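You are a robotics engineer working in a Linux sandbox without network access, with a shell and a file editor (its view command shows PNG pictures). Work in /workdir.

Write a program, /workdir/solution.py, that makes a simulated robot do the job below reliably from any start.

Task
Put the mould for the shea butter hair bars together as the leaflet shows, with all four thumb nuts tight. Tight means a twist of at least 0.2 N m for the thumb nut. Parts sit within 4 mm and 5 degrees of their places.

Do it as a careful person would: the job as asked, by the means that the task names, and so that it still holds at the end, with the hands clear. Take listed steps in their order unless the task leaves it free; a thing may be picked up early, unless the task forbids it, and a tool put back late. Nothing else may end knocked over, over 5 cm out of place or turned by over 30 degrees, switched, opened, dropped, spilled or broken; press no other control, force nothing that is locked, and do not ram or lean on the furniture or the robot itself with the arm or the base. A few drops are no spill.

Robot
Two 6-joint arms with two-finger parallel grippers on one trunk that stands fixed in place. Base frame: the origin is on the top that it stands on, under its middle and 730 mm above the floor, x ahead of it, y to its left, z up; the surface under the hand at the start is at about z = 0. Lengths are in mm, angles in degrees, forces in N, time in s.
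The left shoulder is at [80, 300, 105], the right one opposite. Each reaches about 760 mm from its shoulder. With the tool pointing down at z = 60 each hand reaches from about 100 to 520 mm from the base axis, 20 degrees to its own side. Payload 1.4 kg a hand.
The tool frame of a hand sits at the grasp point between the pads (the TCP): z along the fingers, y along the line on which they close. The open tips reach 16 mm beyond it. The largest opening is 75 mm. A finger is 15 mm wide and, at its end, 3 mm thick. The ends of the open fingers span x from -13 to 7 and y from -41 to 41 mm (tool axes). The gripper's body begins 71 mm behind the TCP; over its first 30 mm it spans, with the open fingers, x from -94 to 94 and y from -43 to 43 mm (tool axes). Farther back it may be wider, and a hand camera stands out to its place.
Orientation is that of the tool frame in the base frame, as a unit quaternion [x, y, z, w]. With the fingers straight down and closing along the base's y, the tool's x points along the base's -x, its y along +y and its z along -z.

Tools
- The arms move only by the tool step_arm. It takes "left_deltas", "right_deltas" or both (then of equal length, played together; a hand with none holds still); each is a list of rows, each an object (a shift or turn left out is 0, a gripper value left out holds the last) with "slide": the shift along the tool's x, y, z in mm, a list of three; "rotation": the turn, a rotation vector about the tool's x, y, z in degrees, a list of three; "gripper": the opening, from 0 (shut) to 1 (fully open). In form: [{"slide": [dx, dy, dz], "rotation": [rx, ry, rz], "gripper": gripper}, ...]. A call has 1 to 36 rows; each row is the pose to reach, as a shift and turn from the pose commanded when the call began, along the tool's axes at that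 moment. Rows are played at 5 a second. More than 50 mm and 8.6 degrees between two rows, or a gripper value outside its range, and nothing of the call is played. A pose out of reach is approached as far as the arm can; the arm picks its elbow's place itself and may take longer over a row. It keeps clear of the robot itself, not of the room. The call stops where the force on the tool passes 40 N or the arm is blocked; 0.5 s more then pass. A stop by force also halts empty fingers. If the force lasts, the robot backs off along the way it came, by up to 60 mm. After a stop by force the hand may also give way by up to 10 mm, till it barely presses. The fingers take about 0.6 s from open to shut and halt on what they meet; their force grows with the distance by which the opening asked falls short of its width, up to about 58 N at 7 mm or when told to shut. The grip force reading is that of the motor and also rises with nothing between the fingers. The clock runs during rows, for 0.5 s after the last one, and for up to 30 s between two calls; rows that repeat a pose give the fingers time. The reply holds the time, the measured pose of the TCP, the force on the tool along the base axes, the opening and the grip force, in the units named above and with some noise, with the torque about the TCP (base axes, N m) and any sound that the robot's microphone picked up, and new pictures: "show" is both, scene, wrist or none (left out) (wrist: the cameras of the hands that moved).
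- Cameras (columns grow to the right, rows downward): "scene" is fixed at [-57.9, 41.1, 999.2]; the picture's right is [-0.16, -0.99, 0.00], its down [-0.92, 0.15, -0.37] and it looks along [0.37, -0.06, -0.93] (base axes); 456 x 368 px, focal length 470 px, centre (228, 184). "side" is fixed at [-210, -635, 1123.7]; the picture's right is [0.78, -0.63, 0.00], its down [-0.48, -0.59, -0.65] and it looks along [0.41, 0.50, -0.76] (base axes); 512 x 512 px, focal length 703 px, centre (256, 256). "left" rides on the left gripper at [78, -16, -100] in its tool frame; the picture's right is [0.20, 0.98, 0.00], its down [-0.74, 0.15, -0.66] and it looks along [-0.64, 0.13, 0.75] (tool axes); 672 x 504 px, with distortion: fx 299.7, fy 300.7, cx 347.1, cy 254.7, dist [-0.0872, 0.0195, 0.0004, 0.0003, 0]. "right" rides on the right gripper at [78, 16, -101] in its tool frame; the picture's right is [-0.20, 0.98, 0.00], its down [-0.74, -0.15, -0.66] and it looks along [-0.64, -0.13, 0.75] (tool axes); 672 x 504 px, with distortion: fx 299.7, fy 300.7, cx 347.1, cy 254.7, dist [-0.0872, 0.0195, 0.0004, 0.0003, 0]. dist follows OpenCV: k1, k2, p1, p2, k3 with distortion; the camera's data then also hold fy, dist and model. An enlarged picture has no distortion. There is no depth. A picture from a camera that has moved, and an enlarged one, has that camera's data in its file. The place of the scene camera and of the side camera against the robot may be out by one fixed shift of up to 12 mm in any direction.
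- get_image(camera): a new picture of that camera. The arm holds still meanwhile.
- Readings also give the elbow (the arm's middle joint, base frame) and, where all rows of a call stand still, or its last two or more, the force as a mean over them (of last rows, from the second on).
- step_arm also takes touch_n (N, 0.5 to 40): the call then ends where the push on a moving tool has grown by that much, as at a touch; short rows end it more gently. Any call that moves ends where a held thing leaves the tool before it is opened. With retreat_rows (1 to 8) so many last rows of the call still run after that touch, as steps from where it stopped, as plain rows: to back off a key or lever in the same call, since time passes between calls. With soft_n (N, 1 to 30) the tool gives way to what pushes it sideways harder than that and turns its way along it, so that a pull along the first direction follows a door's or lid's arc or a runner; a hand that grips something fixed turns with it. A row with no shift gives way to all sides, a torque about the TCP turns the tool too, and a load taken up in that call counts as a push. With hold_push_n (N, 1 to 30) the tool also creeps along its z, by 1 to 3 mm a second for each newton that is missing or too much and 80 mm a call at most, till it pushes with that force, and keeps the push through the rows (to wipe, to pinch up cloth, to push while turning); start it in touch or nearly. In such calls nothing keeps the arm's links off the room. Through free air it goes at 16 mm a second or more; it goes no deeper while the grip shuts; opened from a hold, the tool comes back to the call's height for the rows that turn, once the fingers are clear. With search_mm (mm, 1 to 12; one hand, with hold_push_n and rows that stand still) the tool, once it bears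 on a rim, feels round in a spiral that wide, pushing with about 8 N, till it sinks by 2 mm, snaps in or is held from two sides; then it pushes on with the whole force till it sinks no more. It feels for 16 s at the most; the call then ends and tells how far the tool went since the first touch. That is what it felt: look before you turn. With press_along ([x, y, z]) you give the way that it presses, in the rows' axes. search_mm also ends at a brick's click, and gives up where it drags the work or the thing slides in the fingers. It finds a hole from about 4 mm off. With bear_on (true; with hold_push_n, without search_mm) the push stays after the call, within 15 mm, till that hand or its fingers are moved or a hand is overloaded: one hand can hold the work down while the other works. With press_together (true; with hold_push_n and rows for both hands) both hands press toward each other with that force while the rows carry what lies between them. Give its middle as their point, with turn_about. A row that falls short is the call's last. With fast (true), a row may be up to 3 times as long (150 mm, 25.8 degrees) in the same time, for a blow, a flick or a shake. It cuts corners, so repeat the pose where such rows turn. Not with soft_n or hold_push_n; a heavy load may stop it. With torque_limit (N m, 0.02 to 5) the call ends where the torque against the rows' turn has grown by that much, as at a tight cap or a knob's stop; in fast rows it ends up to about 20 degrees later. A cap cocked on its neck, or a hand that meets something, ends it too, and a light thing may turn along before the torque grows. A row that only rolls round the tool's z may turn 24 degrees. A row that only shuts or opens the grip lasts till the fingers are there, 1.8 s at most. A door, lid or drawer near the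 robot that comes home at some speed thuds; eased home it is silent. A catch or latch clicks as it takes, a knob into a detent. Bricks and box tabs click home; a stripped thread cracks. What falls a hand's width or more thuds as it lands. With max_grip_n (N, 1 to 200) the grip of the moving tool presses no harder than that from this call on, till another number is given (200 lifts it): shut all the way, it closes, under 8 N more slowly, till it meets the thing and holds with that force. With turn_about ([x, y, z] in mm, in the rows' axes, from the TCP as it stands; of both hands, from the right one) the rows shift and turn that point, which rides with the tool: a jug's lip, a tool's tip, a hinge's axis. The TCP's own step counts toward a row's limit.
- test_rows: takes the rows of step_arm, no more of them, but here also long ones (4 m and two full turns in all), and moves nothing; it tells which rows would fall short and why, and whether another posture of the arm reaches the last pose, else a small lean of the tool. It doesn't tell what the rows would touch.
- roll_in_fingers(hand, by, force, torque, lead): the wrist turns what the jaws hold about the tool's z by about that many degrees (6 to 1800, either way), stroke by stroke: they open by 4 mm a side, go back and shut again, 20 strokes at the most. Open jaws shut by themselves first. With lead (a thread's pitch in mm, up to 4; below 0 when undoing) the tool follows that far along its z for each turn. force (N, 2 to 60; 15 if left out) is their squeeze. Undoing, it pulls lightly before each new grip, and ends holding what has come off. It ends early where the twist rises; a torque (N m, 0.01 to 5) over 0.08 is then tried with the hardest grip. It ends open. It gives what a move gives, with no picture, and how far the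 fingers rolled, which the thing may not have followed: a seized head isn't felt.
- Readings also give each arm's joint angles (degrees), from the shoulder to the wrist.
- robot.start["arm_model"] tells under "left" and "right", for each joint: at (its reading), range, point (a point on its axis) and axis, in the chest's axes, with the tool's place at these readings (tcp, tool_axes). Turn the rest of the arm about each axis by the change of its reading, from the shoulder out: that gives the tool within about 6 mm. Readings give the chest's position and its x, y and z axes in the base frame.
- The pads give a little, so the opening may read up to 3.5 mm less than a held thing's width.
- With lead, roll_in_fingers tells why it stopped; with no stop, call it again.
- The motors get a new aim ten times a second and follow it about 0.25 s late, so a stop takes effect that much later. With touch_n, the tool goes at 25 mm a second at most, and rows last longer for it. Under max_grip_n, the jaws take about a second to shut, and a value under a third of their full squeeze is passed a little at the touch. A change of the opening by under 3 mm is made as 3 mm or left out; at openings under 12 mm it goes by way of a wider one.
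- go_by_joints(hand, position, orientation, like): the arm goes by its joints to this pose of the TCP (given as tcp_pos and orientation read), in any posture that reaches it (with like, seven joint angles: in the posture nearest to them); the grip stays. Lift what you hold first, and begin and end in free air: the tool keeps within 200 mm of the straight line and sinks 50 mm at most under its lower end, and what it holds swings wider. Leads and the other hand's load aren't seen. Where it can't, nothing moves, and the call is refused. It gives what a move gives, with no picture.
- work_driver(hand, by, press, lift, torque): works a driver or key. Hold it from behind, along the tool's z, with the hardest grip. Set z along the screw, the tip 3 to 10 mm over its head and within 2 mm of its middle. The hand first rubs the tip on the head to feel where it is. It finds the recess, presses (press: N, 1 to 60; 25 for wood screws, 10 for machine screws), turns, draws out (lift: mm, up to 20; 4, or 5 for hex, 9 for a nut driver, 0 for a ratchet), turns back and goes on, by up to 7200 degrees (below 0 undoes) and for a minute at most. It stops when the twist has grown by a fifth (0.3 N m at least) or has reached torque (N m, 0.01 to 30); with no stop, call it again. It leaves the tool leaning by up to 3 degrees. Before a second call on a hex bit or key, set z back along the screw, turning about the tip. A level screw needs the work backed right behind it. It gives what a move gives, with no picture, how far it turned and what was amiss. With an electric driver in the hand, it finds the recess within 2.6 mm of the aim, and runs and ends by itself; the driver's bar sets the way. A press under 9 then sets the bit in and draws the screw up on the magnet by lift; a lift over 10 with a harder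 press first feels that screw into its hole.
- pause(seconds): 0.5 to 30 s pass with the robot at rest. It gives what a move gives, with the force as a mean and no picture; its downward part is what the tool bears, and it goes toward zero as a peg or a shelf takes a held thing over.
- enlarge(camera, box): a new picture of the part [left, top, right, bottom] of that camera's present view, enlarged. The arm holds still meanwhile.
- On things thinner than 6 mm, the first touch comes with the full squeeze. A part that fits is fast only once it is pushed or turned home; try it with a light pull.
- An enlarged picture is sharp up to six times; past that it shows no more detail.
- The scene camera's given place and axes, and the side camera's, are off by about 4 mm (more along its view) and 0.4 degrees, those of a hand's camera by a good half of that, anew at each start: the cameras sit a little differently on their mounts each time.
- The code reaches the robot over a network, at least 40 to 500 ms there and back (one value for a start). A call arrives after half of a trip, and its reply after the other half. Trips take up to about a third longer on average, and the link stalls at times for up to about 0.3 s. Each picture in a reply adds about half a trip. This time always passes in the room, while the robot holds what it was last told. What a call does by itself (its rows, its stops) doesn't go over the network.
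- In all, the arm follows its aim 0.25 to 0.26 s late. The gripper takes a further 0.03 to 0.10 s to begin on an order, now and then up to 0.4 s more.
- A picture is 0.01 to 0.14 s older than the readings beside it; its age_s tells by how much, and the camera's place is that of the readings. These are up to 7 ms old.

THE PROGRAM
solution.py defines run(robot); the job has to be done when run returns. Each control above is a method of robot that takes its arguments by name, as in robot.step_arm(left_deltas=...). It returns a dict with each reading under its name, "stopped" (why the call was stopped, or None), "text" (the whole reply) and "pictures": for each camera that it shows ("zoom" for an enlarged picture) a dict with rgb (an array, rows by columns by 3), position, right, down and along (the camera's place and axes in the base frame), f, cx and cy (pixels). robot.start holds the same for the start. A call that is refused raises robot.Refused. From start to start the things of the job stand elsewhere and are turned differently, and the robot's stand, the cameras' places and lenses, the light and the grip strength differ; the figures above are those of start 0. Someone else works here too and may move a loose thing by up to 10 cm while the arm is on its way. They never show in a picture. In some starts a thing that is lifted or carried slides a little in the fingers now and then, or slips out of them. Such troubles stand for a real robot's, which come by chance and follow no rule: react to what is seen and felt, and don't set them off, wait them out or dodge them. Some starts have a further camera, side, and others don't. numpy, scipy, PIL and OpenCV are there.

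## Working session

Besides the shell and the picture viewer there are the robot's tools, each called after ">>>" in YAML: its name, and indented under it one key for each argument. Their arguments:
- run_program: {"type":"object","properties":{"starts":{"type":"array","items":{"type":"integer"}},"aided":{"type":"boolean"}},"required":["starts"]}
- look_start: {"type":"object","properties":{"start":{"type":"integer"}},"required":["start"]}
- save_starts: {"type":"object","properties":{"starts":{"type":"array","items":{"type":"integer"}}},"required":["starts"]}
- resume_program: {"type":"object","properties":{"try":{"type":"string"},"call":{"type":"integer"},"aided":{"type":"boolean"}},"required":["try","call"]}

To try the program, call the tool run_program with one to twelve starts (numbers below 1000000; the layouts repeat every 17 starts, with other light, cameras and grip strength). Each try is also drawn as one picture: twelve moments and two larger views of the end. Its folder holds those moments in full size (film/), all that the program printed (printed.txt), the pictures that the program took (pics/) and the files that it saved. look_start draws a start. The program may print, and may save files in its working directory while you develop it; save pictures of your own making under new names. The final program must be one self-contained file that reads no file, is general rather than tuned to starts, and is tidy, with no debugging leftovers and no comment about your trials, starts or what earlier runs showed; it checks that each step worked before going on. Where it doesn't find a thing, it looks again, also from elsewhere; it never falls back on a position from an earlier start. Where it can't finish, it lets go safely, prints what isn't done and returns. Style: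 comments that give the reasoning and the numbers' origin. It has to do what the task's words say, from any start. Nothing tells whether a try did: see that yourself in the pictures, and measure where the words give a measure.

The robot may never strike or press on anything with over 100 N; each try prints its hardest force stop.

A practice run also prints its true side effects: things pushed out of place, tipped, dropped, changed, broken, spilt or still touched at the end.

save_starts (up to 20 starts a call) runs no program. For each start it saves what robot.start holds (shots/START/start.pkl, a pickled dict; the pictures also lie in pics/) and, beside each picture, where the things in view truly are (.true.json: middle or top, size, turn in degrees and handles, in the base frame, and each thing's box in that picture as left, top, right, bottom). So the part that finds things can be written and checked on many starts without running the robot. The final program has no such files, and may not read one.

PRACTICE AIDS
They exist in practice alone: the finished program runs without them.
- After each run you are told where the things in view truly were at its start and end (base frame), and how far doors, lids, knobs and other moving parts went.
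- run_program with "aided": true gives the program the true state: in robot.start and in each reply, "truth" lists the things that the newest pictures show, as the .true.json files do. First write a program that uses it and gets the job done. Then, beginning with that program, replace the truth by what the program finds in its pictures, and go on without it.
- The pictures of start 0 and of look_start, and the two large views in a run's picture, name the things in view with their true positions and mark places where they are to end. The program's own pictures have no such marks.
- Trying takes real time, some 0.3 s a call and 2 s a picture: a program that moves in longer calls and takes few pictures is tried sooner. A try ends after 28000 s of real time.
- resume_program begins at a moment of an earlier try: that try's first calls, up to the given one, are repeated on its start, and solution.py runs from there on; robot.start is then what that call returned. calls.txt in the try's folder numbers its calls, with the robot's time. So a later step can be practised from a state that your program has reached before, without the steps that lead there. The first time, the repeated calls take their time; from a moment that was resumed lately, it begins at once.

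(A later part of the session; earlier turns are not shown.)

```bash
cd /workdir && cat src/d_world.py
```

```text
# ----------------------------------------------------------------------------------------------
# What is known: every pose with its uncertainty, in one Kalman filter that each picture improves.
# A spread is the standard deviation along and about a frame's own x, y and z.
# ----------------------------------------------------------------------------------------------
def own_motion(T):
    """What a mm along and a degree about each axis of a frame at T do: shift at the base's origin, turn in radians."""
    turn = math.radians(1) * T[:3, :3]
    return np.block([[T[:3, :3], skew(T[:3, 3]) @ turn], [np.zeros((3, 3)), turn]])


class Frame:
    """A pose relative to a parent frame (None: the base frame), with six slots in the filter."""

    def __init__(self, world, parent, local, spread):
        self.world, self.parent, self.local = world, parent, local
        self.slots = world.enrol(self, spread)

    def pose(self):
        return self.local if self.parent is None else self.parent.pose() @ self.local

    def motion(self):
        """How the frame moves per unit of each slot."""
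        G = np.zeros((6, len(self.world.doubt))) if self.parent is None else self.parent.motion()
        G[:, self.slots] += own_motion(self.pose())
        return G

    def state(self):
        return self.parent, self.local

    def correct(self, state, by):
        self.parent, self.local = state[0], state[1] @ pose(by[:3], by[3:]) if by.any() else state[1]

    def put(self, parent, local, spread=np.zeros(6)):
        """Starts afresh from this pose."""
        self.parent, self.local = parent, local
        self.world.doubt[self.slots, :] = self.world.doubt[:, self.slots] = 0
        self.loosen(spread)

    def loosen(self, spread, parents_axes=False):
        axes = self.local[:3, :3].T if parents_axes else np.eye(3)
        root = block_diag(axes, axes) * spread
        self.world.doubt[self.slots, self.slots] += root @ root.T


class Thing(Frame):
    def __init__(self, world, kind):
        super().__init__(world, None, np.eye(4), np.zeros(6))
        self.kind, self.shape = kind, SHAPES[kind]
        self.known = False
        self.count, self.match, self.fill = 0, 0.0, 0.0    # in the last picture: edge points, edges and colour found
        self.evidence = 0.0                                # the edges found there less those missed
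        world.things.append(self)

    def middle(self):
        return apply(self.pose(), self.shape.middle)

    def family(self):
        """The thing and all that rides on it."""
        return [self] + [t for t in self.world.present() if t.parent is self]

    def lie(self, T, spread, spread_yaw):
        """Starts afresh at rest on the table, where it can only shift and turn in the table's plane."""
        self.put(None, T)
        self.shove(spread, spread_yaw)
        self.loosen([0.1, 0.1, 0.1, 0.03, 0.03, 0.03])
        self.known = True

    def shove(self, spread, spread_yaw):
        """Allows for its having been pushed about on the table."""
        self.loosen([spread, spread, 0, 0, 0, spread_yaw], parents_axes=True)

    def turn_round(self):
        """Takes the thing to be turned by half a turn about its own z."""
        signs = np.array([-1, -1, 1, -1, -1, 1])
        self.local = self.local @ flat_pose(0, 0, 0, 180)
        self.world.doubt[self.slots, :] *= signs[:, None]
        self.world.doubt[:, self.slots] *= signs

    def in_view(self):
        return self.count >= 12

    def agrees(self):
        """Where a thing truly is, most of its edges and its colour show; beside it, few do. Bright metal may
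        mirror another colour, so nearly all of many edges will do too."""
        return self.in_view() and (self.match > 0.42 and self.fill > 0.45 or self.match > 0.8 and self.count > 30)


def most_agree(things):
    """What rides on a thing may hide most of it, so the greater part of all their edges decides."""
    return 2 * sum(t.count for t in things if t.agrees()) > sum(t.count for t in things if t.in_view())


class World:
    def __init__(self):
        self.doubt = np.zeros((0, 0))    # the covariance of all slots
        self.members, self.things, self.arms = [], [], []
        self.random = np.random.default_rng(0)

    def enrol(self, member, spread):
        first = len(self.doubt)
        self.doubt = block_diag(self.doubt, np.diag(np.square(spread)))
        self.members.append(member)
        return slice(first, len(self.doubt))

    def present(self):
        return [t for t in self.things if t.known]

    def save(self):
        return [m.state() for m in self.members], self.doubt.copy()

    def restore(self, saved, by=None):
        """Goes back to a saved state, corrected by so much in each slot."""
        self.doubt = saved[1].copy()
        by = np.zeros(len(self.doubt)) if by is None else by
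        for member, state in zip(self.members, saved[0]):
            member.correct(state, by[member.slots])

    def hidden(self, view, points):
        """Which points (base frame) some thing or arm hides from this view."""
        eye = view.camera.pose()[:3, 3]
        out = np.zeros(len(points), bool)
        for thing in self.present():
            back = inverse(thing.pose())
            near, there = apply(back, eye), apply(back, points)
            maybe = np.flatnonzero(~out & blocked(near, there, thing.shape.bounds[None]))
            if len(maybe):
                out[maybe] = blocked(near, there[maybe], thing.shape.solids)
        for arm in self.arms:
            out[~out] = arm.hides(view.camera, points[~out])
        return out


class Marks:
    """The edge points and the coloured spots of some things that a view should show. Spots have edge -1."""

    def __init__(self, world, view, things):
        self.view, self.things = view, things
        camera, rows = view.camera.pose(), []
        for i, thing in enumerate(things):
            T = thing.pose()
            eye = apply(inverse(T), camera[:3, 3])
            place, way, normal, outline, edge = outline_points(thing.shape, eye, view.focal[0])
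            spots, faces = thing.shape.spots.transpose(1, 0, 2)
            facing = np.flatnonzero(((eye - spots) * faces).sum(1) > 0.2 * np.linalg.norm(eye - spots, axis=1))
            facing = facing[::len(facing) // 70 + 1]
            place, normal = np.vstack([place, spots[facing]]), np.vstack([normal, faces[facing]])
            way, outline = np.vstack([way, faces[facing]]), np.r_[outline, np.zeros(len(facing), bool)]
            keep = view.shows(apply(inverse(camera) @ T, place))
            parts = (np.full(len(place), i), place, way @ T[:3, :3].T, outline,
                     np.r_[edge + 1000 * i, np.full(len(facing), -1)], apply(T, place + 0.25 * normal))
            rows.append([part[keep] for part in parts])
        *parts, lifted = [np.concatenate(part) for part in zip(*rows)]
        keep = ~world.hidden(view, lifted)
        self.owner, self.place, way, self.outline, self.edge = [part[keep] for part in parts]
        self.on_edge = self.edge >= 0
        self.update()
        self.lens = view.lens(self.seen) @ camera[:3, :3].T
        along = np.einsum("nij,nj->ni", self.lens, way)
        self.across = np.c_[-along[:, 1], along[:, 0]] / np.maximum(np.linalg.norm(along, axis=1), 1e-9)[:, None]
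        _, group, sizes = np.unique(self.edge, return_inverse=True, return_counts=True)
        self.fellows = sizes[group]    # how many points share each point's edge
        self.found = None              # once judged, how surely the picture has an edge at each point

    def update(self):
        poses = np.array([t.pose() for t in self.things])[self.owner]
        self.where = np.einsum("nij,nj->ni", poses[:, :3, :3], self.place) + poses[:, :3, 3]
        self.seen = apply(inverse(self.view.camera.pose()), self.where)
        self.pixels = self.view.project(self.seen)

    def slopes(self):
        """How each point moves in the picture (2) per unit of each slot."""
        rows = np.concatenate([self.lens, cross(self.where[:, None], self.lens)], 2)
        own = self.view.camera.motion()
        out = np.zeros(rows.shape[:2] + own.shape[1:])
        for i in np.unique(self.owner):
            out[self.owner == i] = rows[self.owner == i] @ (self.things[i].motion() - own)
        return out

    def worth(self):
        """An edge point's say in a score. Long edges still match when a thing is off along them, so count less."""
        return self.on_edge * np.where(self.outline, 1, 0.5) / np.sqrt(np.maximum(self.fellows / 3, 1))

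    def find_edges(self, reach):
        """Across each point, the three strongest edges within reach pixels: offsets and strengths (0 to 1)."""
        view, step = self.view, 0.5
        t = np.arange(-reach - 1.5, reach + 1.6, step)
        line = self.pixels[:, None] + t[:, None] * self.across[:, None]
        side = np.c_[-self.across[:, 1], self.across[:, 0]][:, None]
        profile = sum(view.read(view.smooth, line + s * side) for s in (-1.3, 0, 1.3)) @ OPPONENT / 3
        slope = np.linalg.norm(profile[:, 2:] - profile[:, :-2], axis=2) / (2 * step)
        a, b, c = slope[:, :-2], slope[:, 1:-1], slope[:, 2:]
        offset = t[2:-2] + step * np.clip((c - a) / np.maximum(2 * (2 * b - a - c), 1e-6), -0.5, 0.5)
        contrast = b / (profile[:, 2:-2, 0] + 40)
        strength = ((b > a) & (b >= c) & self.on_edge[:, None]) * contrast ** 2 / (contrast ** 2 + CONTRAST ** 2)
        best = np.argsort(-strength * contrast, axis=1)[:, :3]
        return np.take_along_axis(offset, best, 1), np.take_along_axis(strength, best, 1)


def search(world, view, things):
    """Tries thousands of the errors that the filter still allows, from coarse to fine, and returns the one
    that lays the things' edges and colours best on the picture."""
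    marks = Marks(world, view, things)
    if marks.on_edge.sum() < 8:
        return np.zeros(len(world.doubt))
    colours = sorted({t.shape.colour for t in things})
    worth = marks.worth() / marks.worth().sum() + 0.3 * ~marks.on_edge / max(1, (~marks.on_edge).sum())
    some = np.flatnonzero(world.random.random(len(worth)) < 300 * worth)
    worth = np.maximum(worth[some], 1 / 300).astype(np.float32)
    layer = np.where(marks.on_edge, direction_bin(marks.across),
                     DIRECTIONS + np.array([colours.index(t.shape.colour) for t in things])[marks.owner])[some]
    slopes = marks.slopes()[some].reshape(2 * len(some), -1)
    # The few combinations of errors that move the points most, each scaled to one standard deviation.
    used = np.flatnonzero(np.abs(slopes).max(0) > 1e-9)
    sizes, ways = np.linalg.eigh(world.doubt[np.ix_(used, used)])
    sizes, ways = sizes[sizes > 1e-9], ways[:, sizes > 1e-9]
    root = world.doubt[:, used] @ ways / np.sqrt(sizes)
    effects = slopes @ root
    squares, modes = np.linalg.eigh(effects.T @ effects / len(some))
    moves = np.sqrt(squares[::-1][:np.clip((squares > 0.6 ** 2).sum(), 1, 9)])
    basis = root @ modes[:, ::-1][:, :len(moves)]
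    shifts, origin = (slopes @ basis).T.astype(np.float32), marks.pixels[some].astype(np.float32)
    tries, reach = 1.2 * world.random.normal(size=(2000 if moves[0] > 4 else 700, len(moves))), max(1.5, moves[0] / 4)
    while True:
        maps = view.maps(colours, reach)
        for _ in range(2):
            pixels = origin + (tries.astype(np.float32) @ shifts).reshape(len(tries), -1, 2)
            best = tries[np.argsort(0.002 * (tries ** 2).sum(1) - look_up(maps, layer, pixels) @ worth)[:50]]
            jitter = world.random.normal(size=(600, len(moves))) * np.minimum(0.6, 0.6 * reach / moves)
            tries = np.vstack([best, np.repeat(best, 12, 0) + jitter])
        if reach <= 1.5:
            return basis @ best[0]
        reach = max(1.5, reach / 1.8)


def fit(world, view, things, by):
    """From the correction by on, pulls the things' edges onto the picture's and updates the filter."""
    saved = world.save()
    doubt = saved[1]
    world.restore(saved, by)
    for reach in (5.0, 3.0, 2.0):
        marks = Marks(world, view, things)
        if marks.on_edge.sum() < 8:
            world.restore(saved)
            return
        offsets, strengths = marks.find_edges(reach)
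        origin = marks.pixels
        # The points of one edge share its faults (0.2 px, 0.1 mm), so a long edge counts as no more than two.
        shared = 0.2 ** 2 + (0.1 * view.focal[0] / marks.seen[:, 2]) ** 2
        variance = (0.4 ** 2 + marks.fellows / 2 * shared) * np.where(marks.outline, 1, 2)
        J = np.einsum("ni,nij->nj", marks.across, marks.slopes())
        used = np.flatnonzero(np.abs(J).max(0) > 1e-9)
        J, block = J[:, used], doubt[np.ix_(used, used)]
        for width in reach * np.array([0.5, 0.35, 0.25]):
            misses = offsets - ((marks.pixels - origin) * marks.across).sum(1)[:, None]
            shares = strengths * np.exp(-0.5 * (misses / width) ** 2)
            shares /= shares.sum(1)[:, None] + 0.15    # the rest goes to "no edge here"
            weight = shares.sum(1) / (variance + 0.3 * width ** 2)
            miss = (shares * misses).sum(1) / np.maximum(shares.sum(1), 1e-9)
            H = J.T @ (weight[:, None] * J)
            gain = np.linalg.solve(np.eye(len(used)) + block @ H, doubt[used]).T
            by = gain @ (J.T @ (weight * miss) + H @ by[used])
            world.restore(saved, by)
            marks.update()
    after = doubt - gain @ H @ doubt[used]
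    world.doubt = (after + after.T) / 2


def judge(world, view, things):
    """Notes for each thing how much of it is in view, and how much of its edges and colour the picture has."""
    marks = Marks(world, view, things)
    found, worth = np.zeros(len(marks.owner)), marks.worth()
    if len(found):
        offsets, strengths = marks.find_edges(2.0)
        slack = 1.0 + 0.3 * view.focal[0] / marks.seen[:, 2:]    # 1 px and 0.3 mm
        found = (ramp(strengths, 0.15, 0.5) * (np.abs(offsets) < slack)).max(1)
    for i, thing in enumerate(things):
        edges, spots = (marks.owner == i) & marks.on_edge, (marks.owner == i) & ~marks.on_edge
        thing.count = int(edges.sum())
        thing.match = found[edges] @ worth[edges] / max(worth[edges].sum(), 1e-9)
        thing.evidence, thing.fill = (2 * found[edges] - 1) @ worth[edges], 1.0
        if spots.sum() > 3:
            thing.fill = float(view.read(view.likeness(thing.shape.colour), marks.pixels[None, spots]).mean())
    marks.found = found
    view.marks = marks  # DBG
    return marks


def measure(world, view, things):
    """Improves the filter with those of the things that the picture shows where they are thought to be."""
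    judge(world, view, things)
    view.all = things  # DBG
    things = [t for t in things if t.count]
    saved = world.save()
    for _ in range(3):
        if not things:
            return
        fit(world, view, things, search(world, view, things))
        judge(world, view, things)
        good = [t for t in things if t.agrees()]
        if len(good) == sum(t.in_view() for t in things) and good:
            return
        world.restore(saved)
        things = good
    for thing in things:
        thing.count = 0
```

```bash
cd /workdir && cat src/e_arm.py
```

```text
# ----------------------------------------------------------------------------------------------
# One arm: where it truly is, the room that it takes, and how to move it in spite of its friction.
# ----------------------------------------------------------------------------------------------
FULLY_OPEN = 75.0
FINGER_TIP = 16.0
# A finger's cross-section, measured on pictures: tool z, least x, greatest x, thickness.
FINGER = np.array([(16, -6.6, 7.3, 2.8), (-12, -28, 7.8, 7.2), (-26, -45, 8, 13), (-41, -66, 8.4, 19),
                   (-48, -96, 8.5, 22), (-70, -96, 10, 25)])


def finger_balls():
    """Balls (x, y, z, radius) that fill the finger at +y when the hand is shut, the corners of its heel first."""
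    balls = [(-90, y, -54, 9) for y in (6, 19)]
    for z in (14.3, 10, 5, -1, -8, -17, -28, -42, -57):
        low, high, thick = [np.interp(-z, -FINGER[:, 0], FINGER[:, i]) for i in (1, 2, 3)]
        balls += [(x, thick / 2, z, thick / 2) for x in np.linspace(low + thick / 2, high - thick / 2, 4 + (z < -50))]
    return np.array(balls)


def finger_solids(side):
    """A finger for the hand's own camera, a little larger all round, so that its outline is not taken for a part's."""
    levels = [[(x, side * y, z + 1.5 * (z > 0)) for x in (low - 1.5, high + 1.5) for y in (-1, thick + 1.5)]
              for z, low, high, thick in FINGER]
    return stacked([hull_planes(sum(levels[first:last], [])) for first, last in ((0, 2), (1, 4), (4, 6))])


FINGER_BALLS, FINGER_SOLIDS = finger_balls(), {side: finger_solids(side) for side in (-1, 1)}
# The gripper's body from 71 mm behind the TCP, its camera's bracket, and the motor on the roll axis at x = -44.
BODY_BALLS = np.array([(x, y, -91, 22) for x in (-72, -40, -8) for y in (-60, -20, 20, 60)]
                      + [(-87, y, -78, 9) for y in (-30, 0, 30)]
                      + [(35, 0, -115, 24), (-44, 0, -135, 45)], float)
CAMERA_BALL, LINK_BALLS = (80, 0, -107, 36), 13
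CAMERA_RADIUS = 22.0
BODY_SOLID = box_planes((-94, -80, -140), (13, 80, -61))[None]


def hand_balls(opening):
    finger = FINGER_BALLS + (0, opening / 2, 0, 0)
    return np.vstack([finger, finger * (1, -1, 1, 1), BODY_BALLS])


# A joint's true angle is its reading plus four terms: an offset, a sag per 300 mm of lever arm, and a give and a
# play under the motor's pull. The fifth row is the shift and tilt of the arm's foot. The guesses and their spreads
# come from comparing the readings with the hand's pictures.
ARM_ERRORS = np.array([[0, 0.5, 0.2, 0, 0, 0], [0, 0.2, 0, 1.6, 1.1, 0], [-0.1, -0.03, -0.04, -0.1, -0.1, -0.03],
                       [-0.14, 0, 0, -0.03, -0.06, -0.03], [0, 0, -0.5, 0, -1, 0]])
ARM_SPREADS = np.array([[0.9, 0.7, 0.6, 1.9, 1.7, 2.5], [0, 0.4, 0.4, 1, 1, 0.3], [0.05, 0.02, 0.03, 0.05, 0.05, 0.04],
                        [0.07, 0.01, 0.01, 0.05, 0.06, 0.05], [4.5, 4.5, 2, 0.25, 0.45, 0]])
UNEXPLAINED = np.array([0.8, 0.8, 0.8, 0.2, 0.2, 0.2])    # what those terms leave; it changes over some 150 mm
# A moving joint trails its aim by a friction band that widens with the load; apart from that it hangs off its aim
# by a bias. Per joint: band, band per 300 mm of lever arm, bias, bias per 300 mm. They are learnt as the arm moves.
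TRAIL = np.array([[0.7, 0, 0, 0], [0.45, 1.05, 0, 0], [0.5, 0.7, 0, 0], [1.25, 0.3, 0, 0], [1.15, 0.3, 0, 0], [1.05, 0, 0, 0]])


class Arm:
    """A member of the filter like a frame: its slots hold the joints' errors, and the tool's frame rides on it."""

    def __init__(self, robot, world, name):
        self.robot, self.world, self.name = robot, world, name
        self.kinematics = Kinematics(robot.start["arm_model"][name], np.array(robot.start["chest position"]))
        self.errors, self.slots = ARM_ERRORS, world.enrol(self, ARM_SPREADS.ravel())
        self.foot = pose((*self.kinematics.base, 0))
        self.trail, self.trail_doubt = TRAIL.copy(), np.tile(np.diag([0.3, 0.3, 0.3, 0.3]) ** 2, (6, 1, 1))
        self.aim, self.aim_known = self.kinematics.zero, False
        self.held, self.least = None, 0.0    # the part in the fingers, and the least opening that it leaves them
        self.note(robot.start)
        self.tool = Frame(world, self, np.eye(4), UNEXPLAINED)
        picture = robot.start["pictures"][name]
        self.camera = Frame(world, self.tool, inverse(self.read_pose) @ camera_pose(picture), [1.5, 1.5, 3, 0.16, 0.16, 0.16])
        self.first_view = View(picture, self.camera)
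        outline = Thing(world, name)    # the open fingers in the first picture tell how the camera sits on its mount
        outline.put(self.tool, np.eye(4), np.zeros(6))
        measure(world, self.first_view, [outline])
        TRACE("say", f"mount {self.camera.local[:3, 3]} match {outline.match:.2f}")  # DBG
        self.post = self.aside()    # where it waits while the other arm works
        world.arms.append(self)

    # Where it is
    def note(self, reply):
        """Takes in the readings. The TCP's is finer (0.1 mm) than the joints' (0.04 degrees), so both are used."""
        self.reply, self.opening = reply, reply[self.name + "_width"]
        position = np.array(reply[self.name + "_tcp_pos"])
        turn = Rotation.from_quat(reply[self.name + "_orientation"]).as_rotvec(degrees=True)
        self.read_pose = pose(position, turn)
        q = np.array(reply[self.name + "_joint angles"])[Kinematics.REAL]
        J = jacobian(self.kinematics.chain(q), position)[:3]
        miss = position - self.kinematics.forward(q)[:3, 3]
        self.reading = q + J.T @ np.linalg.solve(J @ J.T + (0.1 / 0.04) ** 2 * np.eye(3), miss)
        lead = np.clip(self.aim - self.reading, -5, 5)
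        self.terms = np.array([np.ones(6), self.levers(q), lead, np.tanh(lead / 0.25)])
        self.correct(self.errors, np.zeros(self.errors.size))

    def levers(self, q):
        """The lever arm of the hand's weight about each joint, in units of 300 mm."""
        T, points, axes = self.kinematics.chain(q)
        weight = T[..., :3, :3] @ (-30, 0, -100) + T[..., :3, 3]
        return -cross(axes, weight[..., None, :] - points)[..., 2] / 300

    def state(self):
        return self.errors

    def correct(self, errors, by):
        self.errors = errors + by.reshape(errors.shape)
        self.q = self.reading + (self.errors[:4] * self.terms).sum(0)
        self.stand = self.foot @ pose(self.errors[4, :3], self.errors[4, 3:]) @ shifted(np.eye(4), -self.foot[:3, 3])
        self.links = self.chain(self.q)

    def chain(self, q):
        T, points, axes = self.kinematics.chain(q)
        return self.stand @ T, apply(self.stand, points), axes @ self.stand[:3, :3].T

    def pose(self):
        return self.links[0]

    def motion(self):
        G = np.zeros((6, len(self.world.doubt)))
        J = jacobian(self.links, np.zeros(3)) * np.c_[[1, 1, 1] + [math.radians(1)] * 3]
        G[:, self.slots] = np.hstack([J * term for term in self.terms] + [own_motion(self.foot)])
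        return G

    def posture(self, T):
        """The true joint angles for a tool pose, or for a stack of them."""
        return self.kinematics.solve(inverse(self.stand) @ T @ inverse(self.tool.local))

    def tool_at(self, q):
        return self.chain(q)[0] @ self.tool.local

    def as_read(self, q):
        return q - self.errors[0] - self.errors[1] * self.levers(q)

    def leeway(self, q):
        """Degrees to the nearest end of a joint's range; -99 out of reach. A nearly straight elbow counts as one."""
        q = self.as_read(q)
        low = np.maximum(self.kinematics.low, [-180, -180, 28, -180, 0, -180])
        return np.nan_to_num(np.minimum(q - low, self.kinematics.high - q).min(-1), nan=-99)

    def balls(self, q, opening, extra=np.zeros((0, 4))):
        """Centres and radii of balls that fill the hand, further balls in the tool's frame, and the arm's links."""
        T, points, _ = self.chain(q)
        hand = np.vstack([hand_balls(opening), (*self.camera.local[:3, 3] - 7 * UP, CAMERA_RADIUS), extra])
        shares = np.array([0.25, 0.5, 0.75, 1])[:, None]
        links = [points[..., i:i + 1, :] * (1 - shares) + points[..., i + 1:i + 2, :] * shares for i in (1, 2, 3)]
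        centres = np.concatenate([apply(T @ self.tool.local, hand[:, :3])] + links + [points[..., 5:, :]], -2)
        return centres, np.r_[hand[:, 3], np.full(LINK_BALLS, 48.0)]

    def hides(self, camera, points):
        eye = camera.pose()[:3, 3]
        rays = (points - eye) / np.linalg.norm(points - eye, axis=1)[:, None]
        if camera is not self.camera:
            centres, radii = self.balls(self.q, self.opening)
            along = rays @ (centres - eye).T
            return ((along > 0) & (along < np.linalg.norm(points - eye, axis=1)[:, None] + radii)
                    & (((centres - eye) ** 2).sum(1) - along ** 2 < (radii + 4) ** 2)).any(1)
        back = inverse(self.tool.pose())
        eye, far = apply(back, eye), apply(back, eye + 400 * rays)
        out = blocked(eye, far, BODY_SOLID)
        for side, solids in FINGER_SOLIDS.items():
            jaw = np.array([0, side * self.opening / 2, 0])
            out |= blocked(eye - jaw, far - jaw, solids)
        return out

    def view(self, points=None):
        """A picture from the hand's camera; of these points (base frame), an enlarged one."""
        if points is None:
            return View(self.robot.get_image(camera=self.name)["pictures"][self.name], self.camera)
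        whole = self.first_view
        pixels, size = whole.project(apply(inverse(self.camera.pose()), points)), np.array([whole.width, whole.height])
        half = np.clip(np.ptp(pixels, axis=0) / 2 + 8, size / 10, size / 2)    # no more than five times
        middle = np.clip((pixels.min(0) + pixels.max(0)) / 2, half, size - half)
        box = np.r_[middle - half, middle + half].round().astype(int).tolist()
        return View(self.robot.enlarge(camera=self.name, box=box)["pictures"]["zoom"], self.camera)

    # How it moves
    def moved(self, reply, way):
        """Takes in a reply after a way of so many mm. What the model leaves unexplained fades and is drawn anew."""
        for arm in self.world.arms:    # an arm at rest creeps by millimetres
            arm.note(reply)
        kept, slots = math.exp(-way / 150), self.tool.slots
        self.tool.local = blend(np.eye(4), self.tool.local, kept)
        self.world.doubt[slots, :] *= kept
        self.world.doubt[:, slots] *= kept
        self.tool.loosen(UNEXPLAINED * math.sqrt(1.12 - kept ** 2))
        TRACE("move", self)  # DBG

    def regain(self):
        """Rows count from the commanded pose, which no reading tells. go_by_joints sets it to a known one."""
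        if not self.aim_known:
            aim = self.within_range(self.reading)
            T = self.kinematics.forward(aim)
            with contextlib.suppress(self.robot.Refused):    # then the reading has to do for the aim until next time
                reply = self.robot.go_by_joints(hand=self.name, position=T[:3, 3].tolist(),
                                                orientation=Rotation.from_matrix(T[:3, :3]).as_quat().tolist())
                self.aim, self.aim_known = aim, True
                self.moved(reply, 5)

    def within_range(self, aims):
        """The robot cuts an aim off about a degree before the end of a joint's range."""
        return np.clip(aims, self.kinematics.low + 1.4, self.kinematics.high - 1.4)

    def deltas(self, aims, opening):
        """The rows that lead from the first of these aims through the others."""
        poses = self.kinematics.forward(aims)
        steps = inverse(poses[0]) @ poses[1:]
        grip = {} if opening is None else {"gripper": min(1.0, opening / FULLY_OPEN)}
        return {self.name + "_deltas": [{"slide": step[:3, 3].tolist(), "rotation": turn.tolist(), **grip}
                                        for step, turn in zip(steps, turn_of(steps))]}

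    def allowed(self, postures, opening):
        """Whether the robot would go through these postures; it keeps a wide berth of its own body."""
        self.regain()
        high = self.drawn_in(postures[0][0] * self.kinematics.signs[0], 300, 250)
        aims = np.vstack([np.linspace(self.aim, high, 8), np.linspace(high, self.as_read(postures[0]), 6)[1:-1],
                          self.as_read(np.array(postures))])
        try:
            text = self.robot.test_rows(**self.deltas(self.within_range(aims), opening))["text"]
        except self.robot.Refused:
            return True
        return "short" not in text or "other arm" in text    # the true way there keeps clear of the other arm

    def play(self, aims, opening=None, **options):
        """Sends the motors through these aims, a row each, with rows put between where a step would be refused."""
        rows, stride = [self.aim], 3 if options.get("fast") else 1
        for aim in self.within_range(np.array(aims)):
            distance, angle = gap(self.kinematics.forward(rows[-1]), self.kinematics.forward(aim))
            rows += list(np.linspace(rows[-1], aim, 2 + int(max(distance / 47, angle / 8.1) / stride))[1:])
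        for first in range(1, len(rows), 36):
            part = np.array(rows[first - 1:first + 36])
            try:
                reply = self.robot.step_arm(**self.deltas(part, opening), **options)
            except self.robot.Refused as refusal:
                raise Trouble(f"a move of the {self.name} arm was refused: {refusal}") from refusal
            distance, angle = gap(*self.kinematics.forward(part[[0, -1]]))
            self.aim = part[-1]
            if reply["stopped"] or "short" in reply["text"]:
                self.interrupted(reply, distance + 2 * angle)
                raise Stopped(f"the {self.name} arm stopped: {reply['stopped'] or 'it fell short'}")
            self.moved(reply, distance + 2 * angle)

    def interrupted(self, reply, way):
        """After a call that ended by itself, the aim is about where the arm is."""
        self.aim, self.aim_known = np.array(reply[self.name + "_joint angles"])[Kinematics.REAL], False
        self.moved(reply, way)

    def trail_terms(self, q, senses):
        levers = self.levers(q)
        return np.stack([senses, senses * np.abs(levers), np.ones_like(levers), levers], -1)

    def aims_for(self, q, senses):
        """The aims at which the joints, moving in these senses (0: at rest), come to be at q."""
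        return self.as_read(q) + (self.trail_terms(q, senses) * self.trail).sum(-1)

    def follow(self, path, opening=None, free=True, **options):
        """Goes through these postures, a row each. Every moving joint is aimed ahead by its friction band; at the
        end the aims go back to the middle of the bands, where friction holds the joints still."""
        path = np.vstack([self.q, path])
        steps = np.diff(path, axis=0)
        senses = np.sign(steps) * (np.abs(steps) > 0.02 * np.abs(steps).max(1)[:, None]) * (np.abs(steps).sum(0) > 0.12)
        aims = self.aims_for(path[1:], senses)
        self.play([self.aims_for(path[0], 0.8 * senses[0]), *aims, aims[-1], self.aims_for(path[-1], np.zeros(6))],
                  opening, **options)
        last_run = (steps * np.cumprod((senses == senses[-1])[::-1], axis=0)[::-1]).sum(0)
        TRACE("follow", self, path[-1], senses[-1], last_run)  # DBG
        if free:
            self.learn(path[-1], senses[-1], (np.abs(last_run) > 0.8) & (senses[-1] != 0))

    def learn(self, goal, senses, moved):
        """Corrects the bands and biases of the joints that moved by how far from their goal they stopped."""
        terms, misses, aims = self.trail_terms(goal, senses), goal - self.q, self.aims_for(goal, senses)
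        for j in np.flatnonzero(moved & (np.abs(misses) < 1.5) & (self.within_range(aims) == aims)):
            doubt = self.trail_doubt[j] + 0.05 ** 2 * np.eye(4)
            gain = doubt @ terms[j] / (terms[j] @ doubt @ terms[j] + 0.15 ** 2)    # joints stop 0.15 degrees apart
            self.trail[j] += gain * misses[j]
            self.trail_doubt[j] = doubt - np.outer(gain, terms[j] @ doubt)

    def go(self, postures, step=36.0, opening=None, free=True):
        """Goes by the joints through these postures, step mm (or a sixth as many degrees) a row, and eases to a stop."""
        if np.isnan(postures).any():
            raise Trouble(f"out of the {self.name} arm's reach")
        path = [self.q]
        for i, q in enumerate(postures):
            distance, angle = gap(self.tool_at(path[-1]), self.tool_at(q))
            rows = max(distance, 5 * angle, 6 * np.abs(q - path[-1]).max()) / step
            shares = np.linspace(0, 1, 2 + int(rows))[1:]
            if i == len(postures) - 1:
                shares = np.r_[shares[:-1], 1 - np.array([0.45, 0.15, 0]) * shares[0]]
            path += list(path[-1] + shares[:, None] * (q - path[-1]))
        self.follow(path[1:], opening, free)

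    def straight(self, T, step=12.0, opening=None, free=True):
        start = self.tool.pose()
        shares = np.linspace(0, 1, 2 + int(gap(start, T)[0] / step))[1:]
        self.go(self.posture(np.array([blend(start, T, share) for share in shares])), 1.05 * step, opening, free)

    def nudge(self, by):
        """Turns joints by a fraction of a degree. They would stick and then jump, so they are swung to and fro
        about the goal, less each time; that leaves them within about 0.15 degrees of it."""
        q, senses = self.q + by, np.sign(by)
        swings = np.repeat([1.45, -1.28, 1.14, -1.0, 0.85], 2)
        self.play([self.aims_for(q, swing * senses) for swing in (*swings, 0)])
        TRACE("say", f"nudge {by[3:].round(2).tolist()} left {(q - self.q).round(2).tolist()} trail {self.trail[3:].round(2).tolist()}")  # DBG
        self.learn(q, np.zeros(6), senses != 0)

    def grip(self, opening, force=200, relax=False):
        """Moves the fingers; a force of 200 is no limit. With relax, the arm first stops pushing on what it holds."""
        aim = self.aims_for(self.q, np.zeros(6)) if relax else self.aim
        self.play([aim] * (4 if force == 200 else 6), opening, max_grip_n=force)

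    def drawn_in(self, bearing, radius=240.0, height=190.0):
        """A posture with the hand close to the arm's base and high enough to carry any part over all others."""
        turned = flat_pose(*self.kinematics.base, 0, bearing)
        return self.kinematics.solve(turned @ pose((radius, 0, height), (0, 162, 0)))

    def aside(self, bearing=95.0, *place):
        """Drawn in and turned by so much toward the arm's own side."""
        return self.drawn_in(bearing * np.sign(self.kinematics.base[1]), *place)


def camera_pose(picture):
    return pose(picture["position"], turn_of(np.c_[picture["right"], picture["down"], picture["along"]]))
```

```bash
cd /workdir && cat src/f_find.py src/g_plan.py
```

```text
# ----------------------------------------------------------------------------------------------
# Finding a thing whose place is not known.
# ----------------------------------------------------------------------------------------------
HALF_TURN = flat_pose(0, 0, 0, 180)


def at_rest(kind, roll):
    """The pose of a thing that has rolled by so much about its length and rests on the table, over the origin."""
    (middle, half), T = SHAPES[kind].room[0], pose(turn=(roll, 0, 0))
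    return shifted(T, np.abs(T[2, :3]) @ half * UP - T[:3, :3] @ middle)


def top_face(kind, rest):
    """Of the face that shows most from above, or of a thin part's broad face: its middle, points on its rim, the
    rim's way and its outward normal at each, and the face's two sizes."""
    middle, half = SHAPES[kind].room[0]
    axis = 1 if half[1] < 5 else int(np.argmax(np.abs(rest[2, :3]) / half))
    (a, b), (u, v) = np.delete(2 * half, axis), np.delete(rest[:3, :3], axis, 1).T
    middle = apply(rest, middle) + rest[:3, axis] * math.copysign(half[axis], rest[2, axis])
    if kind == "nut" and axis == 2:
        outward = np.array([math.cos(t) * u + math.sin(t) * v for t in np.radians(np.arange(0, 360, 30))])
        return middle, middle + a / 2 * outward, cross(UP, outward), outward, (a, b)
    rim = [(middle + side * out * far / 2 + share * way * length, way, side * out)
           for way, length, out, far in ((u, a, v, b), (v, b, u, a)) for side in (-1, 1)
           for share in np.linspace(-0.5, 0.5, 2 * int(np.clip(length / 25, 2, 7)) + 1)[1::2]]
    return (middle, *np.transpose(rim, (1, 0, 2)), (a, b))


def sweep(world, view, kind, rest, low, high):
    """Lays a thing's top face all over this stretch of the table, at all turns. Returns (score, pose) for the
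    places where its colour is inside and not outside and there are edges along its rim, the best first."""
    middle, rim, ways, outward, sizes = top_face(kind, rest)
    colour, back = SHAPES[kind].colour, inverse(view.camera.pose())
    points = np.vstack([rim, rim + 4 * ways, rim - min(8, min(sizes) / 3) * outward, rim + 8 * outward]).astype(np.float32)
    step = float(np.clip(min(sizes) / 2.5, 8, 16))
    turn_step = min(360.0, math.degrees(step / (max(sizes) / 2)))
    places = np.stack(np.meshgrid(*[np.arange(a, b, step) for a, b in zip(low, high)]), -1).reshape(-1, 2)
    seen = apply(back, np.c_[places, np.zeros(len(places))] + middle)
    keep = view.shows(seen, -20)
    scale = view.focal[0] / np.median(seen[keep, 2]) if keep.any() else 1.0
    maps = view.maps([colour], max(1.5, 0.6 * step * scale))
    places = places[keep & (look_up(maps, DIRECTIONS, np.clip(view.project(seen), 12, (view.width - 12, view.height - 12))) > 0.25)]
    yaws = [0] if kind == "nut" and abs(rest[2, 2]) > 0.9 else np.arange(0, 180 if abs(rest[2, :3]).max() > 0.99 else 360, turn_step)
    tries = np.array([(x, y, yaw) for yaw in yaws for x, y in places], np.float32).reshape(-1, 3)

    def score(some):
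        flat = (points[:, 0] + 1j * points[:, 1]) * np.exp(1j * np.radians(some[:, 2:])) + some[:, :1] + 1j * some[:, 1:2]
        where = np.stack([flat.real, flat.imag, np.broadcast_to(points[:, 2], flat.shape)], -1)
        on, ahead, inside, outside = np.split(view.project(apply(back, where)), 4, 1)
        edges = look_up(maps, (direction_bin(ahead - on) + DIRECTIONS // 2) % DIRECTIONS, on).mean(1)
        inside, outside = look_up(maps, DIRECTIONS, inside).mean(1), look_up(maps, DIRECTIONS, outside).mean(1)
        return inside * (2 * edges + (0 if colour == "grey" else 1 - outside))

    def best_apart(distance, most):
        scores = np.concatenate([score(tries[i:i + 4000]) for i in range(0, len(tries), 4000)])
        order, chosen = np.argsort(-scores)[:3000], []
        while len(order) and len(chosen) < most:
            chosen.append(order[0])
            order = order[np.linalg.norm(tries[order, :2] - tries[order[0], :2], axis=1) > distance]
        return tries[chosen], scores[chosen]

    if not len(tries):
        return []
    for share in (0.5, 0.25):
        tries = np.repeat(best_apart(2 * share * step, 60)[0], 40, 0)
        tries = tries + share * world.random.normal(size=tries.shape) * (step, step, turn_step * (len(yaws) > 1))
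        maps = view.maps([colour], max(1.5, 0.6 * share * step * scale))
    return [(s, flat_pose(x, y, 0, yaw) @ rest) for (x, y, yaw), s in zip(*best_apart(0.8 * min(sizes) + 5, 30))]


def inside(point, thing, margin):
    return (np.abs(apply(inverse(thing.pose()), point) - thing.shape.middle) < thing.shape.size / 2 + margin).all()


def taken(world, view, T, shape, beneath=()):
    """Whether a thing with this pose would be inside or behind one that is known already, and is not beneath it."""
    middle = apply(T, shape.middle)
    if any(inside(middle, other, (4, 4, 12)) for other in world.present() if other not in beneath):
        return True
    return world.hidden(view, (middle + np.abs(T[2, :3]) @ shape.size / 2 * UP)[None])[0]


def face_grooves(world, view, thing):
    """Turns a wall round if the picture has the grooves' mouths along the other edge of its top. They differ in
    colour from the top beside them; plain wood does not. Returns whether it turned the wall."""
    notches = np.array(thing.shape.notches)
    rows = np.array([notches * (side, side, 1) + (x, 0, 0.2) for side in (1, -1) for x in (0, -9, 9)])
    where = apply(thing.pose(), rows)
    seen = apply(inverse(view.camera.pose()), where)
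    clear = (view.shows(seen) & ~world.hidden(view, where.reshape(-1, 3)).reshape(rows.shape[:2])).reshape(2, 3, -1).all(1)
    if not clear.any(1).all():
        return False
    logs = np.log(view.read(view.smooth, view.project(seen)) + 10).reshape(2, 3, -1, 3)
    contrast = np.linalg.norm(logs[:, 0] - logs[:, 1:].mean(1), axis=-1)
    own, other = (contrast * clear).sum(1) / clear.sum(1)
    TRACE("grooves", thing.kind, own, other)  # DBG
    if other > 1.5 * own + 0.03:
        thing.turn_round()
        return True
    return False


def find(world, view, thing, riders, low, high, roll=0):
    """Searches the picture for a thing between these corners of the table, and checks the likeliest places with
    the whole shape and what rides on it. Returns whether it was found."""
    for member in [thing] + riders:
        member.known = False
    guesses = sweep(world, view, thing.kind, at_rest(thing.kind, roll), low, high)
    guesses = [T for _, T in guesses if not taken(world, view, T, thing.shape)][:5]
    saved, best, best_state = world.save(), 0.5, None    # wrong places score below 0.45, right ones above 0.6
    for T in guesses:
        for turned in (T, T @ HALF_TURN) if riders else (T,):
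            thing.lie(turned, 5, 4)
            for rider in riders:
                rider.known = True
            measure(world, view, [thing] + riders)
            if thing.agrees() and thing.shape.notches and face_grooves(world, view, thing):
                measure(world, view, [thing])
            seen = [t for t in [thing] + riders if t.in_view()]
            quality = np.mean([t.match * min(1.0, t.fill / 0.7) for t in seen]) if thing.agrees() else 0
            TRACE("guess", thing.kind, thing.pose(), thing.count, thing.match, thing.fill, quality)  # DBG
            if quality > best:
                best, best_state = quality, world.save()
            world.restore(saved)
        if best > 0.7:
            break
    world.restore(best_state or saved)
    for member in [thing] + riders:
        member.known = best_state is not None
    return thing.known


def look_alikes(part, T, heading):
    """The poses that fill the same box as T does. The top and the bottom of a wall look much the same; one that
    stands is taken to be upright, and one that has toppled to point the way that it did before."""
    about = pose(part.shape.room[0][0])
    turns = [(0, 0, 0), (180, 0, 0), (0, 180, 0), (0, 0, 180)][:4 if part.shape.notches else 2]
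    poses = [T @ about @ pose(turn=turn) @ inverse(about) for turn in turns]
    if part.kind == "bar":    # it is the same either way up
        return [max(poses, key=lambda P: P[2, 2])]
    if part.shape.notches:
        return [P for P in poses if (P[2, 2] if abs(P[2, 2]) > 0.5 else P[:3, 0] @ heading) > 0]
    return poses


def much_the_same(part, T):
    """Whether a part is within 6 mm and 10 degrees of a pose, whatever its turn about its own z."""
    now = part.pose()
    return (np.linalg.norm(apply(T, part.shape.middle) - part.middle()) < 6 and now[:3, 2] @ T[:3, 2] > 0.985
            and (now[:3, 1] @ T[:3, 1] > 0 or not part.shape.notches))


def own_evidence(marks, claimed):
    """The edges found for a part less twice those missed. Those that other things account for count neither way."""
    pixels, across = claimed.pixels[claimed.found > 0.5], claimed.across[claimed.found > 0.5]
    apart = marks.pixels[:, None] - pixels
    shared = (np.linalg.norm(apart, axis=2) < 8) & (np.abs((apart * across).sum(2)) < 2) & (np.abs(marks.across @ across.T) > 0.9)
    return (3 * marks.found - 2) * ~shared.any(1) @ marks.worth()


def unsupported(part, others):
    """By how much a part floats above the table and clear of the other things, or has sunk into the table."""
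    points = apply(part.pose(), part.shape.corners)
    gaps = [np.linalg.norm(np.maximum(np.abs(apply(inverse(other.pose()), points) - middle) - half, 0), axis=1).min()
            for other in others for middle, half in other.shape.room]
    return abs(min([points[:, 2].min()] + gaps))


def choose(world, view, part, poses):
    """Gives a part that one of these poses for which the picture speaks most, if it speaks for any. Each is tried
    as it is and as if the part leant on something. Returns whether a known part has kept its pose."""
    saved, best, best_state = world.save(), 2, None    # chance edges in clutter mostly score under 2
    before, part.known = part.pose() if part.known else None, False
    others = world.present()
    claimed, part.known = judge(world, view, others), True
    for T, leaning in [(None, False)] * (before is not None) + list(itertools.product(poses, (False, True))):
        if T is not None:
            part.lie(T, 4, 3)
            part.loosen(leaning * np.array([0, 0, 4, 7, 7, 0]), parents_axes=True)
        measure(world, view, [part])
        if part.agrees() and not any(inside(part.middle(), twin, 1) for twin in others if twin.kind == part.kind):
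            trust = 1.15 if T is None else 0.8 if leaning else 1    # more freedom fits more
            evidence = own_evidence(judge(world, view, [part]), claimed) * trust * ramp(unsupported(part, others), 10, 2)
            TRACE("choice", part.kind, part.pose(), T is None, leaning, part.count, part.match, part.fill, part.evidence, evidence)  # DBG
            if evidence > best:
                best, best_state = evidence, world.save()
        world.restore(saved)
    world.restore(best_state or saved)
    part.known = best_state is not None
    return part.known and before is not None and much_the_same(part, before)


def whole_view(robot, name, camera):
    """A fixed camera's picture at twice its size, put together from four enlarged quarters."""
    height, width = robot.start["pictures"][name]["rgb"].shape[:2]
    tiles = [[robot.enlarge(camera=name, box=[left, top, left + width // 2, top + height // 2])["pictures"]["zoom"]
              for left in (0, width // 2)] for top in (0, height // 2)]
    return View({**tiles[0][0], "rgb": np.vstack([np.hstack([tile["rgb"] for tile in row]) for row in tiles])}, camera)


# ----------------------------------------------------------------------------------------------
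# Planning: how a hand can take a part, and by which way it goes.
# ----------------------------------------------------------------------------------------------
CARRY_HEIGHT = 108.0    # 20 mm above a nut that stands on its stud
CARRY_MARGIN = 18.0     # the arm cuts corners by about that much
# Where the fingertips go on a part: along it, and above its underside. On a cross divider they stay on the tab,
# above the long divider, or beside the tab, in the cell between that divider and the wall.
FINGER_PLACES = {"wall": [(x, 25) for x in (0, 20, -20, 45, -45)], "end": [(x, 29) for x in (0, 16, -16)],
                 "long": [(x, 28) for x in (20, -20)], "cross": [(0, 47), (24, 32), (-24, 32)],
                 "bar": [(x, 3) for x in (0, 18, -18, 36, -36)], "nut": [(0, 3), (0, 9.5)]}
# A part that lies on its side is taken across its height, clear of its grooves, slots and tab.
LYING_PLACES = {"wall": [(x, 5) for x in (20, -20, 62, -62)], "end": [(x, 1.5) for x in (26, -26)],
                "long": [(x, 1.5) for x in (20, -20, 62, -62)], "cross": [(x, 1.5) for x in (33, -33)],
                "bar": [(x, 10) for x in (18, -18, 36, -36)], "nut": [(0, 8)]}
HUB_UP_PLACES = [(0, 4.5)]    # two hands have room on a nut only if each takes no more than half of its disc
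PAD_X = -2.0    # the middle of a finger's width, 7 mm up from its tip


class Grasps:
    """The tool's poses in the frame of a part that has rolled by so much about its length: from above and across
    it, either way round, upright or leaning along it."""

    def __init__(self, kind, roll):
        shape, rest, rows = SHAPES[kind], at_rest(kind, roll), []
        bulk = np.vstack([FINGER_BALLS[:2], BODY_BALLS, CAMERA_BALL])
        lying, high = roll % 180 != 0, np.abs(rest[2, :3]) @ shape.size
        self.upright, self.flat = roll == 0, high < 10    # the fingertips have to touch down beside a flat part
        self.up, self.width = rest[2, :3], 2 * np.abs(rest[1, :3]) @ shape.room[0][1]
        places = LYING_PLACES[kind] if lying else HUB_UP_PLACES if kind == "nut" and roll else FINGER_PLACES[kind]
        for yaw, lean, (along, height) in itertools.product(range(0, 360, 20 if kind == "nut" and not lying else 180),
                                                            range(-20, 21, 10) if self.flat else range(-50, 41, 10), places):
            G = flat_pose(0, 0, 0, yaw) @ pose(turn=(0, 180 - lean, 0))
            *tips, pad = apply(G, [(x, 0, FINGER_TIP) for x in (*FINGER[0, 1:3], PAD_X)])
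            G = inverse(rest) @ shifted(G, (along - pad[0], -pad[1], height - min(tip[2] for tip in tips)))
            outside = np.maximum(np.abs(apply(G, BODY_BALLS[:, :3]) - shape.middle) - shape.size / 2, 0)
            if min((np.linalg.norm(outside, axis=1) - BODY_BALLS[:, 3]).min(), (apply(rest @ G, bulk[:, :3])[:, 2] - bulk[:, 3]).min()) < 8:
                continue    # the gripper's body would meet the part or the table
            # A positive lean brings the hand's camera down, from where it judges distances less well.
            cost = (lean / (8 if self.flat else 18 if lean > 0 else 30)) ** 2 + (7 * along / shape.size[0]) ** 2
            shallow = kind == "nut" and height > 9
            rows.append((G, cost + 3 * shallow, high - height + 8, kind != "nut" or not (lean or shallow)))
        # rise: up to where the tips are 8 mm over the part. final: a nut has to be held straight to be turned.
        self.poses, self.costs, self.rises, self.final = [np.array(column) for column in zip(*rows)]


ALL_GRASPS = {kind: [Grasps(kind, roll) for roll in (0, 90, 180, 270)] for kind in FINGER_PLACES}
GRASPS = {kind: by_roll[0] for kind, by_roll in ALL_GRASPS.items()}


def grasps_for(part):
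    """The grasps on that side of a part which is up; on its top as long as it leans by less than 53 degrees."""
    return max(ALL_GRASPS[part.kind], key=lambda grasps: part.pose()[2, :3] @ grasps.up + 0.2 * grasps.upright)


STAND_OFF = 110.0    # at a hand-over, the hands come and go straight for so far
SPARE = 16.0         # and open by so much more than the part is wide
HAND_GAP = 6.0       # the least room between them


def room_for_two(held, opening, grasps):
    """For each grasp on a part that has this pose in the other hand, how near the hands come to each other
    while the one comes and shuts and the other opens and goes."""
    def swept(width):
        hands = [np.vstack([hand_balls(wide), CAMERA_BALL]) for wide in (width, width + SPARE)]
        return np.vstack([hands[0]] + [hands[1] - (0, 0, back, 0) for back in (0, 20, 50)]).astype(np.float32)

    givers, takers = swept(opening), swept(grasps.width)
    return np.array([(cdist(apply(held @ G, takers[:, :3]), givers[:, :3]) - takers[:, 3:] - givers[:, 3]).min()
                     for G in grasps.poses])


def cheapest(costs, most):
    """The indices of the least of these costs that are finite."""
    return np.transpose(np.unravel_index(np.argsort(costs, None), costs.shape))[:min(most, np.isfinite(costs).sum())]


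def hull_points(shape):
    """Points at most 20 mm apart on and in the boxes that a thing takes up."""
    return np.vstack([middle + np.array(list(itertools.product(*[np.linspace(-h, h, 2 + int(h / 10)) for h in half])))
                      for middle, half in shape.room])


class Room:
    """All that one arm has to keep clear of, as boxes. For planning, the other arm is taken to be at its post."""

    def __init__(self, arm, without=(), loaded=True, planning=False):
        self.arm, world = arm, arm.world
        boxes = [(pose((0, 0, 500)), (28, 28, 500))]    # the camera's pole
        for other in world.arms:
            boxes.append((pose((*other.kinematics.base, 0)), (36, 100, 8)))    # the plate that it stands on
            if other is not arm and other not in without:
                q = other.post if planning else other.q
                links = other.balls(q, 0)[0][-LINK_BALLS::2]
                boxes += [(pose(centre), (48, 48, 48)) for centre in [(*other.kinematics.base, 60), *links]]
                boxes.append((other.tool_at(q) @ pose((0, 0, -70)), (105, 90, 95)))    # its hand
        boxes += [(thing.pose() @ pose(middle), half) for thing in world.present()
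                  if thing not in without and thing is not arm.held for middle, half in thing.shape.room]
        backs = inverse(np.array([T for T, _ in boxes])).astype(np.float32)
        self.turns, self.shifts = backs[:, :3, :3].reshape(-1, 3).T, backs[:, :3, 3].ravel()
        self.halves = np.array([half for _, half in boxes], np.float32).ravel()
        self.load = np.zeros((0, 4))
        if arm.held and loaded:
            points = apply(arm.held.local, hull_points(arm.held.shape))
            self.load = np.c_[points, np.zeros(len(points))]

    def distances(self, points):
        """From each point to the nearest box."""
        squares = []
        for some in np.array_split(points.reshape(-1, 3).astype(np.float32), points.size // 3000 + 1):
            outside = np.maximum(np.abs(some @ self.turns + self.shifts) - self.halves, 0) ** 2
            squares.append((outside[:, 0::3] + outside[:, 1::3] + outside[:, 2::3]).min(1))
        return np.sqrt(np.concatenate(squares)).reshape(points.shape[:-1])

    def clearance(self, q, opening):
        """For each posture, three gaps: from the arm with its load to the boxes, from the hand with its load to
        the arm's own foot, shoulder and upper arm, and down to the table."""
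        centres, radii = self.arm.balls(q, opening, self.load)
        hand, points = centres[..., :-LINK_BALLS, None, :], self.arm.chain(q)[1]
        foot, shoulder, elbow = points[..., 0, :], points[..., 1, :], points[..., 2, :]
        own = np.stack([foot - 30 * UP, foot] + [shoulder + share * (elbow - shoulder) for share in (0, 0.15, 0.3)], -2)
        # The radii are those within which the robot refuses to move its hand, as test_rows tells them.
        own = np.linalg.norm(hand - own[..., None, :, :], axis=-1) - (52, 52, 53, 34, 30)
        return ((self.distances(centres) - radii).min(-1), (own.min(-1) - radii[:-LINK_BALLS]).min(-1),
                (centres[..., 2] - radii).min(-1))

    def strain(self, q, opening):
        """What each posture costs: nothing well inside the joints' ranges and far from all things, infinity at them."""
        leeway = self.arm.leeway(q)
        costs, fit = np.full(leeway.shape, np.inf), leeway > 2
        if fit.any():
            things, own, height = self.clearance(q[fit], opening)
            sums = 6 * ramp(leeway[fit], 9, 2) ** 2 + 6 * ramp(things, 10, 0) ** 2 + 12 * ramp(own, 20, -25) ** 2
            costs[fit] = np.where((things > 0.5) & (own > -25) & (height > 0.5), sums, np.inf)
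        return costs

    def costs(self, width, tools, rise):
        """What each of these tool poses on a part so wide costs, if the hand has to stay straight for rise mm above it."""
        postures = self.arm.posture(np.array([tools, shifted(tools, np.multiply.outer(rise, UP))]))
        postures[:, self.arm.leeway(postures).min(0) <= 2] = np.nan
        reach = np.linalg.norm(tools[..., :2, 3] - self.arm.kinematics.base, axis=-1)    # friction shows more far out
        return self.strain(postures, width + 6).max(0) + (reach / 400) ** 4

    def column(self, T, opening):
        """Postures above a tool pose, 15 mm apart, up to the height for carrying. They go straight up as far as may
        be: higher up the wrist cannot keep the tool upright, and beside the shoulder the hand has to move outward."""
        arm, postures = self.arm, []
        leans, outs = np.array(list(itertools.product((0, 2, 4, 7, 11), (0, 6, 14, 24, -6, -14)))).T
        while len(postures) < 16:
            outward = unit((T[:3, 3] - (*arm.kinematics.base, 0)) * (1, 1, 0))
            options = np.array([pose(T[:3, 3] + 15 * UP + out * outward, lean * cross(outward, UP)) @ shifted(T, -T[:3, 3])
                                for lean, out in zip(leans, outs)])
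            q = arm.posture(options)
            things, own, height = np.nan_to_num(self.clearance(q, opening))
            costs = (np.maximum(4 - arm.leeway(q), 0) ** 2 + np.maximum(12 - own, 0) / 4 + 2 * np.maximum(3 - things, 0)
                     + leans / 8 + np.abs(outs) / 8 * (1 if postures else 4))
            best = np.argmin(costs)
            if arm.leeway(q[best]) < 0:
                break
            T = options[best]
            postures.append(q[best])
            if height[best] > CARRY_HEIGHT:
                break
        if not postures:
            raise Trouble(f"the {arm.name} arm has no room to rise there")
        return postures

    def way(self, goal, opening):
        """Postures that lead from where the arm is to the goal: straight by the joints, or else with the base's turn
        made first or last, or with the hand drawn in. If none of these is free, the best one is bent until it is."""
        arm, ends = self.arm, np.array([self.arm.q, goal])
        wanted = np.minimum(CARRY_MARGIN, np.min(self.clearance(ends, opening), 1) - 1)

        def lack(vias):
            path = np.array([ends[0], *vias, goal])
            samples = np.vstack([np.linspace(a, b, 2 + int(np.abs(b - a).max() / 2)) for a, b in zip(path, path[1:])])
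            return (wanted - np.min(self.clearance(samples, opening), 1)).max()

        ways = [[], [np.r_[goal[0], arm.q[1:]]], [np.r_[arm.q[0], goal[1:]]]]
        for place in ((240, 190), (300, 250), (220, 270)):
            first, last = [np.r_[arm.drawn_in(q[0] * arm.kinematics.signs[0], *place)[:5], q[5]] for q in ends]
            ways += [[(first + last) / 2], [first], [last], [first, last]]
        best, least = None, np.inf
        for attempt in range(len(ways) + 200):
            if attempt < len(ways):
                vias = ways[attempt]
            else:
                vias = np.array([best[0], best[-1]]) if len(best) else np.linspace(*ends, 4)[1:3]
                vias = arm.within_range(vias + arm.world.random.normal(size=(2, 6)) * arm.world.random.uniform(2, 14))
            lacking = lack(vias)
            if lacking < least:
                best, least = vias, lacking
            if least <= 0:
                break
        if least > 12:
            raise Trouble(f"the {arm.name} arm has no free way")
        return [*best, goal]

    def opening_for(self, width, T):
        """An opening that leaves the fingers as much room toward the part as toward its neighbours, 3 to 9 mm a side."""
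        narrow = width + 6
        fingers = hand_balls(narrow)[:2 * len(FINGER_BALLS)]
        gap_then = (self.distances(apply(T, fingers[:, :3])) - fingers[:, 3]).min()
        return max(14.0, narrow + float(np.clip(gap_then - 3, 0, 12)))
```

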